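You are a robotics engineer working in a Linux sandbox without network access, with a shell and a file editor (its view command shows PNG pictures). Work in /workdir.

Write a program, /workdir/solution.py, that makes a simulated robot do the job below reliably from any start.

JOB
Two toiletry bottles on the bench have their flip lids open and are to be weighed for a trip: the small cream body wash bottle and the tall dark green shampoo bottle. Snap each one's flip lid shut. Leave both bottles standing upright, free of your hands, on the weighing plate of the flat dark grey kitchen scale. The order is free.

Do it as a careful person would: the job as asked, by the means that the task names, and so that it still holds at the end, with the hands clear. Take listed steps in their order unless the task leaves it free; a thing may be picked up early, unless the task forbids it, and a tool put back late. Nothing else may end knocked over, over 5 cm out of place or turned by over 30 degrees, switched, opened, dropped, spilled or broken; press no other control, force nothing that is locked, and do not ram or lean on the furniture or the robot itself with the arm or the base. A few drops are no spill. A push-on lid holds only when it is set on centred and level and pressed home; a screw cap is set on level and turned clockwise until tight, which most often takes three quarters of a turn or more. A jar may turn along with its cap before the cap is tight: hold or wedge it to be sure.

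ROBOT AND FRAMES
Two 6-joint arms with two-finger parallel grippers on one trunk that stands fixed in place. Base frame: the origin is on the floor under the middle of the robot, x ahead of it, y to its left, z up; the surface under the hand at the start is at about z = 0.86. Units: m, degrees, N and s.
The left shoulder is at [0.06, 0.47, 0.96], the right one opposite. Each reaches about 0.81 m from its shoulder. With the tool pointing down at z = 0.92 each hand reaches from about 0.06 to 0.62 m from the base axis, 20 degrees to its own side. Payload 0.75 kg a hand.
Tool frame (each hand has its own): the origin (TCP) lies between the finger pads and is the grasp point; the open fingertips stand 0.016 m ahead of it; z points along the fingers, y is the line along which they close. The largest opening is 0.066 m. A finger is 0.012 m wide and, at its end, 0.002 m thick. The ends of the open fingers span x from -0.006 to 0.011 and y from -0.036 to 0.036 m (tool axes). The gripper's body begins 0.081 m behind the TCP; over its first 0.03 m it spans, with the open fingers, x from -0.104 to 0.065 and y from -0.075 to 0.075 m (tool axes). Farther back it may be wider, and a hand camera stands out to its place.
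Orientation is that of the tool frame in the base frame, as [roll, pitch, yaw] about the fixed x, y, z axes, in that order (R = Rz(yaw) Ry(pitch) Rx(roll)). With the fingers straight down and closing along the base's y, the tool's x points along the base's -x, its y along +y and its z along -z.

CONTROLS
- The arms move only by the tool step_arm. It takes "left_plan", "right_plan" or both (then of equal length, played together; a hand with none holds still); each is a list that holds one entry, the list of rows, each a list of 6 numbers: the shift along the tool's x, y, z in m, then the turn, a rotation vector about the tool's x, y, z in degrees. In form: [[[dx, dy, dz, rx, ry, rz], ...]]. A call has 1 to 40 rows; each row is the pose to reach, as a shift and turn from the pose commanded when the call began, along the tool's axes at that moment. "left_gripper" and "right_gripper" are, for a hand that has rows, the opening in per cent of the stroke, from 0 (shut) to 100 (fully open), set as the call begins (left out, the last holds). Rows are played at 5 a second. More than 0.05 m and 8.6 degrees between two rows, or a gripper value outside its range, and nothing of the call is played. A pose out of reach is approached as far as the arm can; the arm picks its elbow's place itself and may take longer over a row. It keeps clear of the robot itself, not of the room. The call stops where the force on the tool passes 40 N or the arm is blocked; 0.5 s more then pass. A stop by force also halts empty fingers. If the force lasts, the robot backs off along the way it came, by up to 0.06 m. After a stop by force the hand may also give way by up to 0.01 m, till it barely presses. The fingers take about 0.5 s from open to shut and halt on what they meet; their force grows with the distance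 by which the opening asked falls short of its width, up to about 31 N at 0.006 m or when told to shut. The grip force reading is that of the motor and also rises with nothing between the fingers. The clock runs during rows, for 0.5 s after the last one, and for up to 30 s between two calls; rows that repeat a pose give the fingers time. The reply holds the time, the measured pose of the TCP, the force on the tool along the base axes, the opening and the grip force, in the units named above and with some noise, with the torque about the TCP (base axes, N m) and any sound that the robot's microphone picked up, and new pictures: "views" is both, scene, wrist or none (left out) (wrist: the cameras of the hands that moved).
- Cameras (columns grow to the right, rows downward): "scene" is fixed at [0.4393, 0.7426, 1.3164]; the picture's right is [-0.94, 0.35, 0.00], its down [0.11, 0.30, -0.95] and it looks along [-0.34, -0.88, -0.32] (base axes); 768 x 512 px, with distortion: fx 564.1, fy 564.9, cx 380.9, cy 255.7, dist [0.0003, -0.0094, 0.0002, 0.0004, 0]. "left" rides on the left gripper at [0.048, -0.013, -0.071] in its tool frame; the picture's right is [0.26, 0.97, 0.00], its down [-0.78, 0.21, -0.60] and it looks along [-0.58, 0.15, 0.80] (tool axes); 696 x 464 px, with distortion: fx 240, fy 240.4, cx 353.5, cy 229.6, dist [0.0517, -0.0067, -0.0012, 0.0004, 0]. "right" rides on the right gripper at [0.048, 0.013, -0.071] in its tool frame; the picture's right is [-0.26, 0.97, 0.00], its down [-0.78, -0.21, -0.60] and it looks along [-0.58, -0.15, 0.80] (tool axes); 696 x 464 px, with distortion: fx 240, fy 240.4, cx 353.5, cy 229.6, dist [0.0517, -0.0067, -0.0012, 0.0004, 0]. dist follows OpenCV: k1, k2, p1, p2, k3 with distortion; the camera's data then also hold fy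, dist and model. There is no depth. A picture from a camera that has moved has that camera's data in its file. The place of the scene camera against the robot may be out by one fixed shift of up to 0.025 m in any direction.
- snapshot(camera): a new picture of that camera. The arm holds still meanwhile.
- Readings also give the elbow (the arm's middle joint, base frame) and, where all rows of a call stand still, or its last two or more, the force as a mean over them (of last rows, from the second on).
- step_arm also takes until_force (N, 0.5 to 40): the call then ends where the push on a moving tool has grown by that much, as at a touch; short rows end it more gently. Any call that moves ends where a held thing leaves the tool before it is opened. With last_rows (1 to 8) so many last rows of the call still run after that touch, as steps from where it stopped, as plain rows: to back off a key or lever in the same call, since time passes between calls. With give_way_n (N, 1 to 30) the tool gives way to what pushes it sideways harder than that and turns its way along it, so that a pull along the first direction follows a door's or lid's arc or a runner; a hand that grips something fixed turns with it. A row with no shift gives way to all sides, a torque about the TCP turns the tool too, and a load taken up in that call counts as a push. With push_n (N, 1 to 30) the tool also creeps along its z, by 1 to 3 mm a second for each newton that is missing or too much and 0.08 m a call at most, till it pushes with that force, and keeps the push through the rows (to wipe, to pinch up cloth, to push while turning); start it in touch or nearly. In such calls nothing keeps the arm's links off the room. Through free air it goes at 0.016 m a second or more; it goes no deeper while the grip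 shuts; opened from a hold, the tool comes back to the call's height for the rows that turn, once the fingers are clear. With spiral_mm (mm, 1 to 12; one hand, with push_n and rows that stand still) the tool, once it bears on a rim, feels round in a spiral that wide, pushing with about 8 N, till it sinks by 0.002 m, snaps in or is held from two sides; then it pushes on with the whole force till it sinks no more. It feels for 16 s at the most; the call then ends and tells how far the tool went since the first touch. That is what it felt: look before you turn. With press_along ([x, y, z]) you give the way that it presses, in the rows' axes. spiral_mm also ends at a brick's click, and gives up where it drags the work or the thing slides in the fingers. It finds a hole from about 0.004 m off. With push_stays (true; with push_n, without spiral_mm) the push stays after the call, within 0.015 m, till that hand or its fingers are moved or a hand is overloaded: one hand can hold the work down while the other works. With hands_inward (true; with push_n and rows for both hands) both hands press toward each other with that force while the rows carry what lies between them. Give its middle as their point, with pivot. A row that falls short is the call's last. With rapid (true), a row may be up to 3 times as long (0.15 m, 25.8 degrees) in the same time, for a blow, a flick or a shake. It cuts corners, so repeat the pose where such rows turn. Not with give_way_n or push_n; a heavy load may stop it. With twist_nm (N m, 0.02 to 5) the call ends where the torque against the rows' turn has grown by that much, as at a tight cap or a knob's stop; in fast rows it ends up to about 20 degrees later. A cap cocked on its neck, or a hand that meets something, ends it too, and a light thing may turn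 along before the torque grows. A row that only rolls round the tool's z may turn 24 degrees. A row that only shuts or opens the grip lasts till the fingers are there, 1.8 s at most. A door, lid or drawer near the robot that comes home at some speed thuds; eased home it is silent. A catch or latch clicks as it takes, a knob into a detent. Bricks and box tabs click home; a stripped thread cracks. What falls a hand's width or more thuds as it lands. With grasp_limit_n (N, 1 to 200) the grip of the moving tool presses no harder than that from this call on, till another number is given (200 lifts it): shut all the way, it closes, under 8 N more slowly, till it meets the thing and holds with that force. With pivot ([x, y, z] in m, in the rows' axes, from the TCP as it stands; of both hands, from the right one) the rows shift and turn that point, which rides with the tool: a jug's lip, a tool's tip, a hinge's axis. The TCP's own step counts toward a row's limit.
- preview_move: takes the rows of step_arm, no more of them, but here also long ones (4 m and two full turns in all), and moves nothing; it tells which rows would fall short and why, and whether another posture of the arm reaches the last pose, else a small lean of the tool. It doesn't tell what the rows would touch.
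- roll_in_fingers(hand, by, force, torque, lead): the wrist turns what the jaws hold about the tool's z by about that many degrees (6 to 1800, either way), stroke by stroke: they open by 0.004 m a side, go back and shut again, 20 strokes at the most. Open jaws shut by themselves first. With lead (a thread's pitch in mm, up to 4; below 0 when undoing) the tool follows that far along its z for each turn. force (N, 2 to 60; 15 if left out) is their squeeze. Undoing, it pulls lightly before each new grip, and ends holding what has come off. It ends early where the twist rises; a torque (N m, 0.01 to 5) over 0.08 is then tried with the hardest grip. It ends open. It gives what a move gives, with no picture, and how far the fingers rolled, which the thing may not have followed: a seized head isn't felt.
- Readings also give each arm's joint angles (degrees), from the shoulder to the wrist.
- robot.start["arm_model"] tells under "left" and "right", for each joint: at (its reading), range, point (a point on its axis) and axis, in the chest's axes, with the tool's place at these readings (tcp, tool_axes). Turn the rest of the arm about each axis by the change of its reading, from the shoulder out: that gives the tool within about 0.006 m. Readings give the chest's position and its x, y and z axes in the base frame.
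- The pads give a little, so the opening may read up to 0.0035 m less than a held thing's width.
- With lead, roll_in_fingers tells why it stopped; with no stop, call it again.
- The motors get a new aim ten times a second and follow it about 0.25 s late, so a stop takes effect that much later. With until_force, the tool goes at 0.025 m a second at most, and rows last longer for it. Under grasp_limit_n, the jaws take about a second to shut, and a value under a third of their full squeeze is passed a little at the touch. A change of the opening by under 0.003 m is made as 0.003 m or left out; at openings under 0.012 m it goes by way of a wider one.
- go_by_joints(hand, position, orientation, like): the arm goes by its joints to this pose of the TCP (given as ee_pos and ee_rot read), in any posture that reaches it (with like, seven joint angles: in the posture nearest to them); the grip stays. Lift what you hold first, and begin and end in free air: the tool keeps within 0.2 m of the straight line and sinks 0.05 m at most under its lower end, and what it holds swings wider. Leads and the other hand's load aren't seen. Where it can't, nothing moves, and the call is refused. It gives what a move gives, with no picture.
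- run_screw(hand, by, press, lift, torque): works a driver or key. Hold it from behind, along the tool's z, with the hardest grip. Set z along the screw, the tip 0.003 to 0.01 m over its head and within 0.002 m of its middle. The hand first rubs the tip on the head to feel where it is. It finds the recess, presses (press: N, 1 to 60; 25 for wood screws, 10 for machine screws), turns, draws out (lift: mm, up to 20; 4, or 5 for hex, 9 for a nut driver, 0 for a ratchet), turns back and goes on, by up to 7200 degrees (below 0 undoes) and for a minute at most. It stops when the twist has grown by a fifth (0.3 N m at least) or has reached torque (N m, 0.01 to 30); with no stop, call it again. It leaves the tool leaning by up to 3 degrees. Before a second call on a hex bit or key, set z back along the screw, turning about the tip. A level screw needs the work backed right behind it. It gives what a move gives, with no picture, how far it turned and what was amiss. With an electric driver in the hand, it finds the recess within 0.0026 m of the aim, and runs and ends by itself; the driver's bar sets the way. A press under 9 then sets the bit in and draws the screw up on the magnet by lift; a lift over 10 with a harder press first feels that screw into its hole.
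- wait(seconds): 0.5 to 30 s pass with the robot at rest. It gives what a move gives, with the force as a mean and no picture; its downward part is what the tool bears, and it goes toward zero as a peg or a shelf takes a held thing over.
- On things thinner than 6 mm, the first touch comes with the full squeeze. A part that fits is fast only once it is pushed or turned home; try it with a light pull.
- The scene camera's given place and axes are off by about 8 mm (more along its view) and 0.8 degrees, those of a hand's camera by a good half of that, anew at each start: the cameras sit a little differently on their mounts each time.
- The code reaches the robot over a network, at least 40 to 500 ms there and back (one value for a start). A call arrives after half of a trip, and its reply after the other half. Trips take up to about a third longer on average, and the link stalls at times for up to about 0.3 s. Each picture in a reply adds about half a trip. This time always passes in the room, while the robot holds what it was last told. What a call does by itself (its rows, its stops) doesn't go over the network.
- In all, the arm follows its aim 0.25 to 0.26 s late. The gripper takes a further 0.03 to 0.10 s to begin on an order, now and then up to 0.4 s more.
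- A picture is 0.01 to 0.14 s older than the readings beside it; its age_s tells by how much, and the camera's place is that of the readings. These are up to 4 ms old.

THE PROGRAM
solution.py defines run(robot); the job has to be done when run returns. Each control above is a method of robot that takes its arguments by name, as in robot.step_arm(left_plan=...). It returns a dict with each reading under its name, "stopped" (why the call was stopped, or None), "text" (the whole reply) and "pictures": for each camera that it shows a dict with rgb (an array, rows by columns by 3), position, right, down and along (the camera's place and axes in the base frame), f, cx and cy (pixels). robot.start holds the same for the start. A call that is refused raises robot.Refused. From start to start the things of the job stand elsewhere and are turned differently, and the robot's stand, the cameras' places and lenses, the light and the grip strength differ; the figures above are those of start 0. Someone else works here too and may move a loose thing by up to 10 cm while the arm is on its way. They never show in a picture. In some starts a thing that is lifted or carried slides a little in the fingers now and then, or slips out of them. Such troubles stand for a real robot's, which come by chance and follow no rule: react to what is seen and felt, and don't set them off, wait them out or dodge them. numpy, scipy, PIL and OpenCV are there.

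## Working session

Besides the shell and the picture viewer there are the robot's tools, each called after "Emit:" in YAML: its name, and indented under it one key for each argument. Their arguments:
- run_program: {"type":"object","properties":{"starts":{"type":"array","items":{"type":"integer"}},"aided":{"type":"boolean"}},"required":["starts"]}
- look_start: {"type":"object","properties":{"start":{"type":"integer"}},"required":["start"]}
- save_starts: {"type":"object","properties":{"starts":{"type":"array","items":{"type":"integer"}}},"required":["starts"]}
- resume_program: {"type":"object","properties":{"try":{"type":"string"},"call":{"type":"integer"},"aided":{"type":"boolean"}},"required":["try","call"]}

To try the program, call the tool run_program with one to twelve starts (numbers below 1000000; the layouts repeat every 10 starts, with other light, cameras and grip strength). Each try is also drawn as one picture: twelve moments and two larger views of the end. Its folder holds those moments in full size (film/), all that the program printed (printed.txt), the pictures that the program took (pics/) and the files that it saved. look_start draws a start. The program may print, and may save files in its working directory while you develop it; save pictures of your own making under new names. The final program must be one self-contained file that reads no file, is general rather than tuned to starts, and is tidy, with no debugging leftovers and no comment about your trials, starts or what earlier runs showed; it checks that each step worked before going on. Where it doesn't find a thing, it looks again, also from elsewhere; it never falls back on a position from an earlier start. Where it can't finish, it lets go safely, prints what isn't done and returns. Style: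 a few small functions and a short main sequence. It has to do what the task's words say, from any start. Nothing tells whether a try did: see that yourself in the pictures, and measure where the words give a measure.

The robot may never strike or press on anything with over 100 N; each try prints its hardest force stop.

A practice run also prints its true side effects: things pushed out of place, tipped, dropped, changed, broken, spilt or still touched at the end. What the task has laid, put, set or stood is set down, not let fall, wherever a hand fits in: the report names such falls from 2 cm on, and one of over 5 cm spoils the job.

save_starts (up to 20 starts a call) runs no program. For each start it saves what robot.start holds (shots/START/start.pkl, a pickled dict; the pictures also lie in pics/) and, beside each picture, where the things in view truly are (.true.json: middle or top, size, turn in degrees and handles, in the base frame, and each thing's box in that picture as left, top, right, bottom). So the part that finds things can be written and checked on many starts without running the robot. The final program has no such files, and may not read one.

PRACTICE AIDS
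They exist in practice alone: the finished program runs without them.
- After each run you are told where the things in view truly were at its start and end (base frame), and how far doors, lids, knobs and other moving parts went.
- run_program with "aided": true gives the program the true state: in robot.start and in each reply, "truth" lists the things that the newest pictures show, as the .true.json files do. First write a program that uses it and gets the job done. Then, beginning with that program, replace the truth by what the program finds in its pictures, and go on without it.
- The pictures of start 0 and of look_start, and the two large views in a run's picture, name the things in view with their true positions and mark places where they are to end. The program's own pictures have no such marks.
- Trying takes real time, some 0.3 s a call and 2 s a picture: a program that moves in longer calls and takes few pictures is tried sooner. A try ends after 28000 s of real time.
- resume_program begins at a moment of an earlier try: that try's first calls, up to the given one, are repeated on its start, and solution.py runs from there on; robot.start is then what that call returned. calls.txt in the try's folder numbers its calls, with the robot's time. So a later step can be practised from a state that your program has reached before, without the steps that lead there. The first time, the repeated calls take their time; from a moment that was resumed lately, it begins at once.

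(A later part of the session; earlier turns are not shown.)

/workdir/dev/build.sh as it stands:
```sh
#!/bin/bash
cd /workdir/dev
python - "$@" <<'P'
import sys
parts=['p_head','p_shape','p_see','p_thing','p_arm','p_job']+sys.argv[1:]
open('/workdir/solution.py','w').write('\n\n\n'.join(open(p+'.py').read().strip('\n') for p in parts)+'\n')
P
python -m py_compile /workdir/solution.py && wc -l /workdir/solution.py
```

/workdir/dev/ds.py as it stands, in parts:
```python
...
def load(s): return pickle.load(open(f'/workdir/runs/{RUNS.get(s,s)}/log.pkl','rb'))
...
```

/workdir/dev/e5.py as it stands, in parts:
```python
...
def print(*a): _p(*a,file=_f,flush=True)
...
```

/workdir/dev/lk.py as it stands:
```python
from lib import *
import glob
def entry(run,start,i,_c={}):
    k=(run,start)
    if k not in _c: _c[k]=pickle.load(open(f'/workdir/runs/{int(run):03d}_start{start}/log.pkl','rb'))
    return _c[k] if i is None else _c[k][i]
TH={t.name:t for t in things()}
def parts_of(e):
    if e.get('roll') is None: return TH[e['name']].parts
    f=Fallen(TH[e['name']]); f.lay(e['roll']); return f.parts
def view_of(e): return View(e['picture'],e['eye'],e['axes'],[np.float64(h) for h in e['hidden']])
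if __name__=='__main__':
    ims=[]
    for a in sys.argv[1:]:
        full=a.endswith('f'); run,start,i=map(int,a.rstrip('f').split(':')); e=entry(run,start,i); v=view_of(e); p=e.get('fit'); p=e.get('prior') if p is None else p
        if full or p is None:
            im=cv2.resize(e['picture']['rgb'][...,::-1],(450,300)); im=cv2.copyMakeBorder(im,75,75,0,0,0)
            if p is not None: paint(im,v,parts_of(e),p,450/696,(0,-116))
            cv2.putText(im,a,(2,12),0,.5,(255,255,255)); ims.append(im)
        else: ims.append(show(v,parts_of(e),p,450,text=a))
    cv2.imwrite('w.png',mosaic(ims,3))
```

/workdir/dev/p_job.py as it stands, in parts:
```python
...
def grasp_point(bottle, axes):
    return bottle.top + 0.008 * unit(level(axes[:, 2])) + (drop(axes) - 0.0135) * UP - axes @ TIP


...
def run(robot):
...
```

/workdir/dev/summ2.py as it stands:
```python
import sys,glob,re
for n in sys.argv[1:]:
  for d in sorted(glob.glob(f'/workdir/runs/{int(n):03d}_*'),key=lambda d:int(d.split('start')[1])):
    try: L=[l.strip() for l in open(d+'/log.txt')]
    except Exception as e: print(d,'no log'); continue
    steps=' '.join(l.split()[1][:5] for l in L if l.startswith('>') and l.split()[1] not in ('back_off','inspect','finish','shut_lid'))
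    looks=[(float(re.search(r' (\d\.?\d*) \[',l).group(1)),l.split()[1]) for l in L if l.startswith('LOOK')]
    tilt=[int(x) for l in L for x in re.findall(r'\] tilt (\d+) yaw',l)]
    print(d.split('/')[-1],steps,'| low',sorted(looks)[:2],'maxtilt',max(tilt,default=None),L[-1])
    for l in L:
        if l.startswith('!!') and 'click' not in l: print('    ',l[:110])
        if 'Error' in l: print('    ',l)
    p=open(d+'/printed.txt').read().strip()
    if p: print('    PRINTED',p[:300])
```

Emit:
run_program:
  starts: [1048,150,141,59,72,201]
  aided: true

```text
start 1048: the program ran to its end; ended at 349 s after 193 calls; force stops 0; side effects: none; picture: runs/031_start1048/film.png
truly, at the start (base frame, m): body wash bottle flip lid middle [0.459, 0.1, 1.002], turned to 110.0 degrees (shut 0.0, open 150.0); body wash bottle middle [0.469, 0.122, 0.923], turned 154.0 degrees; kitchen scale pan top [0.5, -0.128, 0.878], turned 180.0 degrees; shampoo bottle flip lid middle [0.464, -0.315, 1.072], turned to 110.0 degrees (shut 0.0, open 150.0); shampoo bottle middle [0.467, -0.291, 0.958], turned 174.0 degrees; kitchen scale tare button middle [0.445, -0.024, 0.879], slid to -0.0 (shut 0.0, open 0.002); kitchen scale middle [0.5, -0.11, 0.869], turned 180.0 degrees
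truly, at the end (base frame, m): body wash bottle flip lid middle [0.471, -0.102, 1.009], turned to -0.0 degrees (shut 0.0, open 150.0); body wash bottle middle [0.471, -0.102, 0.941], turned -167.0 degrees; kitchen scale pan top [0.5, -0.128, 0.878], turned 180.0 degrees; shampoo bottle flip lid middle [0.524, -0.154, 1.079], turned to -0.0 degrees (shut 0.0, open 150.0); shampoo bottle middle [0.524, -0.155, 0.976], turned 161.0 degrees
truly, parts that move: body wash bottle flip lid turns from 0 (shut) to 150 (open) degrees: 110 at the start, -0 to 110 on the way, -0 at the end; shampoo bottle flip lid turns from 0 (shut) to 150 (open) degrees: 110 at the start, -0 to 110 on the way, -0 at the end; kitchen scale tare button slides from 0 (shut) to 2 (open) mm: -0 at the start, -0 to -0 on the way, -0 at the end; middle bench drawer slides from 0 (shut) to 360 (open) mm: 0 at the start, 0 to 0 on the way, 0 at the end; clothespin jaw turns from 0 (shut) to 14 (open) degrees: -0 at the start, -0 to -0 on the way, -0 at the end; clothespin jaw turns from 0 (shut) to 14 (open) degrees: -0 at the start, -0 to -0 on the way, -0 at the end; clothespin jaw turns from 0 (shut) to 14 (open) degrees: -0 at the start, -0 to -0 on the way, -0 at the end; clothespin jaw turns from 0 (shut) to 14 (open) degrees: -0 at the start, -0 to -0 on the way, -0 at the end

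start 150: the program ran to its end; ended at 382 s after 186 calls; force stops 0; side effects: none; picture: runs/031_start150/film.png
truly, at the start (base frame, m): body wash bottle flip lid middle [0.314, 0.333, 1.002], turned to 110.0 degrees (shut 0.0, open 150.0); body wash bottle middle [0.32, 0.31, 0.923], turned 15.0 degrees; kitchen scale pan top [0.35, 0.072, 0.878], turned 180.0 degrees; shampoo bottle flip lid middle [0.334, -0.097, 1.072], turned to 110.0 degrees (shut 0.0, open 150.0); shampoo bottle middle [0.327, -0.074, 0.958], turned -162.0 degrees; kitchen scale tare button middle [0.295, 0.176, 0.879], slid to -0.0 (shut 0.0, open 0.002); clothespin middle [0.483, -0.371, 0.869], turned -89.0 degrees; clothespin jaw middle [0.503, -0.372, 0.869], turned to -0.0 degrees (shut 0.0, open 14.0); clothespin middle [0.511, -0.375, 0.869], turned -88.0 degrees; clothespin jaw middle [0.531, -0.367, 0.869], turned to -0.0 degrees (shut 0.0, open 14.0); kitchen scale middle [0.35, 0.09, 0.869], turned 180.0 degrees; clothespin jaw middle [0.475, -0.277, 0.869], turned to -0.0 degrees (shut 0.0, open 14.0); clothespin middle [0.539, -0.37, 0.869], turned -87.0 degrees; clothespin middle [0.483, -0.28, 0.869], turned -86.0 degrees; peg tray middle [0.53, -0.325, 0.872], turned -90.0 degrees; clothespin jaw middle [0.559, -0.37, 0.869], turned to -0.0 degrees (shut 0.0, open 14.0)
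truly, at the end (base frame, m): body wash bottle flip lid middle [0.382, 0.1, 1.009], turned to 0.0 degrees (shut 0.0, open 150.0); body wash bottle middle [0.381, 0.1, 0.941], turned 26.0 degrees; kitchen scale pan top [0.35, 0.072, 0.878], turned 180.0 degrees; shampoo bottle flip lid middle [0.324, 0.045, 1.079], turned to -0.0 degrees (shut 0.0, open 150.0); shampoo bottle middle [0.324, 0.044, 0.976], turned -168.0 degrees; kitchen scale tare button middle [0.295, 0.176, 0.879], slid to -0.0 (shut 0.0, open 0.002)
truly, parts that move: body wash bottle flip lid turns from 0 (shut) to 150 (open) degrees: 110 at the start, -0 to 110 on the way, 0 at the end; shampoo bottle flip lid turns from 0 (shut) to 150 (open) degrees: 110 at the start, 0 to 110 on the way, -0 at the end; kitchen scale tare button slides from 0 (shut) to 2 (open) mm: -0 at the start, -0 to -0 on the way, -0 at the end; clothespin jaw turns from 0 (shut) to 14 (open) degrees: -0 at the start, -0 to -0 on the way, -0 at the end; clothespin jaw turns from 0 (shut) to 14 (open) degrees: -0 at the start, -0 to -0 on the way, -0 at the end; clothespin jaw turns from 0 (shut) to 14 (open) degrees: -0 at the start, -0 to -0 on the way, -0 at the end; clothespin jaw turns from 0 (shut) to 14 (open) degrees: -0 at the start, -0 to -0 on the way, -0 at the end; clothespin jaw turns from 0 (shut) to 14 (open) degrees: -0 at the start, -0 to -0 on the way, -0 at the end

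start 141: the program ran to its end; ended at 403 s after 182 calls; force stops 0; side effects: none; picture: runs/031_start141/film.png
truly, at the start (base frame, m): body wash bottle flip lid middle [0.353, 0.393, 1.002], turned to 110.0 degrees (shut 0.0, open 150.0); body wash bottle middle [0.331, 0.402, 0.923], turned -111.0 degrees; kitchen scale pan top [0.4, 0.122, 0.878], turned 180.0 degrees; shampoo bottle flip lid middle [0.341, -0.058, 1.072], turned to 110.0 degrees (shut 0.0, open 150.0); shampoo bottle middle [0.365, -0.058, 0.958], turned 89.0 degrees; kitchen scale tare button middle [0.345, 0.226, 0.879], slid to -0.0 (shut 0.0, open 0.002); kitchen scale middle [0.4, 0.14, 0.869], turned 180.0 degrees; clothespin middle [0.533, -0.321, 0.869], turned -89.0 degrees; clothespin jaw middle [0.553, -0.322, 0.869], turned to -0.0 degrees (shut 0.0, open 14.0); clothespin middle [0.561, -0.325, 0.869], turned -88.0 degrees; clothespin jaw middle [0.581, -0.317, 0.869], turned to -0.0 degrees (shut 0.0, open 14.0); clothespin middle [0.589, -0.32, 0.869], turned -87.0 degrees; clothespin jaw middle [0.609, -0.32, 0.869], turned to -0.0 degrees (shut 0.0, open 14.0); peg tray middle [0.58, -0.275, 0.872], turned -90.0 degrees
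truly, at the end (base frame, m): body wash bottle flip lid middle [0.428, 0.15, 1.009], turned to -0.0 degrees (shut 0.0, open 150.0); body wash bottle middle [0.428, 0.149, 0.941], turned -108.0 degrees; kitchen scale pan top [0.4, 0.122, 0.878], turned 180.0 degrees; shampoo bottle flip lid middle [0.374, 0.094, 1.079], turned to 0.0 degrees (shut 0.0, open 150.0); shampoo bottle middle [0.374, 0.094, 0.976], turned 114.0 degrees; kitchen scale tare button middle [0.345, 0.226, 0.879], slid to -0.0 (shut 0.0, open 0.002); kitchen scale middle [0.4, 0.14, 0.869], turned 180.0 degrees
truly, parts that move: body wash bottle flip lid turns from 0 (shut) to 150 (open) degrees: 110 at the start, -0 to 110 on the way, -0 at the end; shampoo bottle flip lid turns from 0 (shut) to 150 (open) degrees: 110 at the start, -0 to 110 on the way, 0 at the end; kitchen scale tare button slides from 0 (shut) to 2 (open) mm: -0 at the start, -0 to -0 on the way, -0 at the end; clothespin jaw turns from 0 (shut) to 14 (open) degrees: -0 at the start, -0 to -0 on the way, -0 at the end; clothespin jaw turns from 0 (shut) to 14 (open) degrees: -0 at the start, -0 to -0 on the way, -0 at the end; clothespin jaw turns from 0 (shut) to 14 (open) degrees: -0 at the start, -0 to -0 on the way, -0 at the end; clothespin jaw turns from 0 (shut) to 14 (open) degrees: -0 at the start, -0 to -0 on the way, -0 at the end; clothespin jaw turns from 0 (shut) to 14 (open) degrees: -0 at the start, -0 to -0 on the way, -0 at the end

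start 59: the program ran to its end; ended at 441 s after 237 calls; force stops 0; side effects: none; picture: runs/031_start59/film.png
truly, at the start (base frame, m): body wash bottle flip lid middle [0.501, 0.257, 1.002], turned to 110.0 degrees (shut 0.0, open 150.0); body wash bottle middle [0.522, 0.269, 0.923], turned 121.0 degrees; kitchen scale pan top [0.5, 0.072, 0.878], turned 180.0 degrees; shampoo bottle flip lid middle [0.512, -0.226, 1.072], turned to 110.0 degrees (shut 0.0, open 150.0); shampoo bottle middle [0.512, -0.202, 0.958], turned -180.0 degrees
truly, at the end (base frame, m): body wash bottle flip lid middle [0.533, 0.101, 1.009], turned to -0.0 degrees (shut 0.0, open 150.0); body wash bottle middle [0.533, 0.101, 0.941], turned 87.0 degrees; kitchen scale pan top [0.5, 0.072, 0.878], turned 180.0 degrees; shampoo bottle flip lid middle [0.472, 0.044, 1.079], turned to 0.0 degrees (shut 0.0, open 150.0); shampoo bottle middle [0.472, 0.043, 0.976], turned 176.0 degrees
truly, parts that move: body wash bottle flip lid turns from 0 (shut) to 150 (open) degrees: 110 at the start, -0 to 110 on the way, -0 at the end; shampoo bottle flip lid turns from 0 (shut) to 150 (open) degrees: 110 at the start, 0 to 110 on the way, 0 at the end; kitchen scale tare button slides from 0 (shut) to 2 (open) mm: -0 at the start, -0 to -0 on the way, -0 at the end; middle bench drawer slides from 0 (shut) to 360 (open) mm: 0 at the start, 0 to 0 on the way, 0 at the end; clothespin jaw turns from 0 (shut) to 14 (open) degrees: -0 at the start, -0 to -0 on the way, -0 at the end; clothespin jaw turns from 0 (shut) to 14 (open) degrees: -0 at the start, -0 to -0 on the way, -0 at the end; clothespin jaw turns from 0 (shut) to 14 (open) degrees: -0 at the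 start, -0 to -0 on the way, -0 at the end; clothespin jaw turns from 0 (shut) to 14 (open) degrees: -0 at the start, -0 to -0 on the way, -0 at the end

start 72: the program ran to its end; ended at 394 s after 208 calls; force stops 0; side effects: none; picture: runs/031_start72/film.png
truly, at the start (base frame, m): body wash bottle flip lid middle [0.403, 0.31, 1.002], turned to 110.0 degrees (shut 0.0, open 150.0); body wash bottle middle [0.379, 0.313, 0.923], turned -97.0 degrees; kitchen scale pan top [0.4, 0.072, 0.878], turned 180.0 degrees; shampoo bottle flip lid middle [0.354, -0.094, 1.072], turned to 110.0 degrees (shut 0.0, open 150.0); shampoo bottle middle [0.338, -0.076, 0.958], turned -138.0 degrees; kitchen scale tare button middle [0.345, 0.176, 0.879], slid to -0.0 (shut 0.0, open 0.002); kitchen scale middle [0.4, 0.09, 0.869], turned 180.0 degrees; clothespin middle [0.533, -0.371, 0.869], turned -89.0 degrees; clothespin jaw middle [0.553, -0.372, 0.869], turned to -0.0 degrees (shut 0.0, open 14.0); clothespin middle [0.561, -0.375, 0.869], turned -88.0 degrees; clothespin jaw middle [0.525, -0.277, 0.869], turned to -0.0 degrees (shut 0.0, open 14.0); clothespin jaw middle [0.581, -0.367, 0.869], turned to -0.0 degrees (shut 0.0, open 14.0); clothespin middle [0.533, -0.28, 0.869], turned -86.0 degrees; clothespin middle [0.589, -0.37, 0.869], turned -87.0 degrees; peg tray middle [0.58, -0.325, 0.872], turned -90.0 degrees; clothespin jaw middle [0.609, -0.37, 0.869], turned to -0.0 degrees (shut 0.0, open 14.0)
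truly, at the end (base frame, m): body wash bottle flip lid middle [0.43, 0.102, 1.009], turned to -0.0 degrees (shut 0.0, open 150.0); body wash bottle middle [0.431, 0.102, 0.941], turned -120.0 degrees; kitchen scale pan top [0.4, 0.072, 0.878], turned -180.0 degrees; shampoo bottle flip lid middle [0.37, 0.056, 1.079], turned to 0.0 degrees (shut 0.0, open 150.0); shampoo bottle middle [0.37, 0.055, 0.976], turned -176.0 degrees; kitchen scale tare button middle [0.345, 0.176, 0.879], slid to -0.0 (shut 0.0, open 0.002)
truly, parts that move: body wash bottle flip lid turns from 0 (shut) to 150 (open) degrees: 110 at the start, -0 to 110 on the way, -0 at the end; shampoo bottle flip lid turns from 0 (shut) to 150 (open) degrees: 110 at the start, 0 to 110 on the way, 0 at the end; kitchen scale tare button slides from 0 (shut) to 2 (open) mm: -0 at the start, -0 to -0 on the way, -0 at the end; clothespin jaw turns from 0 (shut) to 14 (open) degrees: -0 at the start, -0 to -0 on the way, -0 at the end; clothespin jaw turns from 0 (shut) to 14 (open) degrees: -0 at the start, -0 to -0 on the way, -0 at the end; clothespin jaw turns from 0 (shut) to 14 (open) degrees: -0 at the start, -0 to -0 on the way, -0 at the end; clothespin jaw turns from 0 (shut) to 14 (open) degrees: -0 at the start, -0 to -0 on the way, -0 at the end; clothespin jaw turns from 0 (shut) to 14 (open) degrees: -0 at the start, -0 to -0 on the way, -0 at the end

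start 201: the program ran to its end; ended at 495 s after 213 calls; force stops 0; side effects: none; picture: runs/031_start201/film.png
truly, at the start (base frame, m): body wash bottle flip lid middle [0.353, 0.393, 1.002], turned to 110.0 degrees (shut 0.0, open 150.0); body wash bottle middle [0.331, 0.402, 0.923], turned -111.0 degrees; kitchen scale pan top [0.4, 0.122, 0.878], turned 180.0 degrees; shampoo bottle flip lid middle [0.341, -0.058, 1.072], turned to 110.0 degrees (shut 0.0, open 150.0); shampoo bottle middle [0.365, -0.058, 0.958], turned 89.0 degrees; kitchen scale tare button middle [0.345, 0.226, 0.879], slid to -0.0 (shut 0.0, open 0.002); clothespin jaw middle [0.525, -0.318, 0.869], turned to -0.0 degrees (shut 0.0, open 14.0); clothespin middle [0.533, -0.321, 0.869], turned -89.0 degrees; kitchen scale middle [0.4, 0.14, 0.869], turned 180.0 degrees; clothespin jaw middle [0.553, -0.322, 0.869], turned to -0.0 degrees (shut 0.0, open 14.0); clothespin middle [0.561, -0.325, 0.869], turned -88.0 degrees; clothespin jaw middle [0.581, -0.317, 0.869], turned to -0.0 degrees (shut 0.0, open 14.0); clothespin middle [0.589, -0.32, 0.869], turned -87.0 degrees; clothespin jaw middle [0.525, -0.227, 0.869], turned to -0.0 degrees (shut 0.0, open 14.0); clothespin middle [0.533, -0.23, 0.869], turned -86.0 degrees; clothespin jaw middle [0.609, -0.32, 0.869], turned to -0.0 degrees (shut 0.0, open 14.0)
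truly, at the end (base frame, m): body wash bottle flip lid middle [0.43, 0.151, 1.009], turned to 0.0 degrees (shut 0.0, open 150.0); body wash bottle middle [0.431, 0.151, 0.941], turned -110.0 degrees; kitchen scale pan top [0.4, 0.122, 0.878], turned 180.0 degrees; shampoo bottle flip lid middle [0.375, 0.096, 1.079], turned to -0.0 degrees (shut 0.0, open 150.0); shampoo bottle middle [0.374, 0.096, 0.976], turned 114.0 degrees; kitchen scale tare button middle [0.345, 0.226, 0.879], slid to -0.0 (shut 0.0, open 0.002); kitchen scale middle [0.4, 0.14, 0.869], turned 180.0 degrees
truly, parts that move: body wash bottle flip lid turns from 0 (shut) to 150 (open) degrees: 110 at the start, -0 to 110 on the way, 0 at the end; shampoo bottle flip lid turns from 0 (shut) to 150 (open) degrees: 110 at the start, -0 to 110 on the way, -0 at the end; kitchen scale tare button slides from 0 (shut) to 2 (open) mm: -0 at the start, -0 to -0 on the way, -0 at the end; clothespin jaw turns from 0 (shut) to 14 (open) degrees: -0 at the start, -0 to -0 on the way, -0 at the end; clothespin jaw turns from 0 (shut) to 14 (open) degrees: -0 at the start, -0 to -0 on the way, -0 at the end; clothespin jaw turns from 0 (shut) to 14 (open) degrees: -0 at the start, -0 to -0 on the way, -0 at the end; clothespin jaw turns from 0 (shut) to 14 (open) degrees: -0 at the start, -0 to -0 on the way, -0 at the end; clothespin jaw turns from 0 (shut) to 14 (open) degrees: -0 at the start, -0 to -0 on the way, -0 at the end
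```

```bash
cd /workdir/dev; python summ2.py 31 | cut -c1-200; python - <<'P'
import subprocess,pickle,numpy as np
subprocess.run('python slips.py >/dev/null',shell=True); np.set_printoptions(precision=1,suppress=True)
for r in pickle.load(open('slips.pkl','rb')):
    if r[0].startswith('031'): print(r[0],r[1][:4],np.array(r[2:7]),'SLIP' if r[7] else '','t %.1f moves %d'%r[8:])
P
for s in 59 201; do grep -E "HAND|!!|> transfer" ../runs/031_start$s/log.txt | sed 's/^ *//; s/\[0.*rel/rel/' | cut -c1-110; done
```

```text
031_start59 disco disco disco appro raise weigh appro trans appro raise press weigh appro trans appro press weigh appro trans reche reche | low [(0.16, '68'), (0.32, '74')] maxtilt 2 END real 429 cpu 
     !! right 282.5 stopped in row 1 (right hand): the held thing left the tool; the commanded pose is now the meas
031_start72 disco disco disco weigh appro appro raise weigh appro trans appro raise press weigh appro trans reche reche | low [(0.15, '62'), (0.27, '69')] maxtilt 1 END real 413 cpu 62
     !! left 138.1 stopped in row 2 (left hand): the held thing left the tool; the commanded pose is now the measur
031_start141 disco disco disco appro raise weigh appro trans appro raise weigh appro trans reche reche | low [(0.16, '51'), (0.31, '57')] maxtilt 1 END real 382 cpu 53
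031_start150 disco disco disco appro raise weigh appro trans appro raise press weigh appro trans reche reche | low [(0.16, '53'), (0.35, '59')] maxtilt 1 END real 392 cpu 56
031_start201 disco disco disco appro raise weigh appro trans weigh appro trans appro raise weigh appro trans reche reche | low [(0.16, '62'), (0.3, '68')] maxtilt 2 END real 459 cpu 59
     !! left 198.3 stopped in row 13 (left hand): the held thing left the tool; the commanded pose is now the measu
031_start1048 disco disco disco appro raise weigh appro trans appro raise weigh appro trans reche appro reche | low [(0.23, '37'), (0.25, '51')] maxtilt 2 END real 339 cpu 51
031_start1048 body [ 6.4 -9.2 -1.4 38.4 33.1]  t 19.5 moves 5
031_start1048 sham [ 6.  -9.7  2.  43.9 33.3]  t 18.1 moves 6
031_start141 body [ 7.1 -9.6 -0.4 47.9 20.7]  t 26.3 moves 5
031_start141 sham [ 7.4 -7.2 -0.2 41.6 21.1]  t 22.2 moves 5
031_start150 body [  6.1 -10.5  -1.9  46.7  32.8]  t 21.6 moves 5
031_start150 sham [  7.2 -10.3  -0.9  47.7  32.7]  t 20.9 moves 6
031_start201 body [  6.9 -10.4  -1.3  48.3  23.4] SLIP t 12.4 moves 2
031_start201 body [ 7.5 -9.3  0.  50.7 23.6]  t 26.1 moves 5
031_start201 sham [ 8.3 -7.7  1.5 41.2 23.9]  t 24.0 moves 5
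031_start59 body [ 7.7 -8.7 -1.1 44.6 32.2]  t 20.7 moves 5
031_start59 sham [  8.2 -11.3  -0.7  41.6  32.8] SLIP t 8.0 moves 3
031_start59 sham [  6.8 -10.5   1.8  40.9  32.8]  t 22.0 moves 6
031_start72 body [ 8.3 -9.2 -0.4 46.8 24.3]  t 20.0 moves 5
031_start72 sham [ 7.9 -6.5  3.3 45.3 23.7]  t 22.2 moves 8
!! left 108.6 stopped in row 2 (left hand): the held thing left the tool; the commanded pose is now the measur
> transfer body wash
HAND 26 rel [0.5, -0.2, -5.1] | T [0.517, 0.269] [0.892, 1.021] tilt 1 yaw 206 lid 0.0
HAND 28 rel [0.2, -0.4, -4.9] | T [0.534, 0.105] [0.897, 1.025] tilt 1 yaw 178 lid -0.0
!! right 224.4 None ['heard: click'] [2.8, 2.7, 6.5]
> transfer shampoo
HAND 46 rel [1.5, 0.6, -0.9] | T [0.511, -0.202] [0.888, 1.086] tilt 1 yaw 270 lid -0.0
HAND 47 rel [1.6, 0.3, -0.8] | T [0.511, -0.205] [0.897, 1.096] tilt 2 yaw 269 lid -0.0
!! right 282.5 stopped in row 1 (right hand): the held thing left the tool; the commanded pose is now the meas
!! right 311.7 None ['heard: click'] [3.8, 3.6, 7.8]
> transfer shampoo
HAND 62 rel [2.1, 1.7, -1.7] | T [0.509, -0.206] [0.888, 1.087] tilt 1 yaw 258 lid 0.0
HAND 63 rel [2.7, 1.8, -1.9] | T [0.511, -0.206] [0.899, 1.098] tilt 2 yaw 258 lid 0.0
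HAND 65 rel [2.6, 2.6, -2.0] | T [0.474, 0.047] [0.899, 1.097] tilt 1 yaw 266 lid 0.0
!! left 120.1 None ['heard: click'] [-1.9, -0.7, 11.0]
> transfer body wash
HAND 26 rel [1.1, -1.4, -3.8] | T [0.33, 0.403] [0.898, 1.026] tilt 1 yaw 338 lid -0.0
!! left 198.3 stopped in row 13 (left hand): the held thing left the tool; the commanded pose is now the measu
> transfer body wash
HAND 37 rel [0.4, -0.7, -5.0] | T [0.338, 0.372] [0.897, 1.025] tilt 1 yaw 339 lid -0.0
HAND 39 rel [0.2, -0.5, -6.5] | T [0.429, 0.152] [0.897, 1.025] tilt 1 yaw 340 lid 0.1
!! right 349.0 None ['heard: click'] [-9.8, -7.5, -1.5]
> transfer shampoo
HAND 56 rel [1.3, 1.6, -5.0] | T [0.365, -0.059] [0.885, 1.084] tilt 1 yaw 179 lid 0.1
HAND 57 rel [1.4, 1.9, -5.1] | T [0.364, -0.057] [0.896, 1.093] tilt 0 yaw 180 lid 0.1
HAND 59 rel [0.7, 2.5, -5.1] | T [0.375, 0.094] [0.901, 1.099] tilt 0 yaw 203 lid 0.2
```

```bash
cd /workdir/dev; sed -i 's/(drop(axes) - 0.0135) \* UP/(drop(axes) - 0.014) * UP/' p_job.py; ./build.sh; cp ../solution.py final_v3.py; mkdir -p bak6; cp p_*.py bak6/; awk 'length>120' ../solution.py; grep -c "truth\|pickle" ../solution.py
```

```text
994 /workdir/solution.py
0
```

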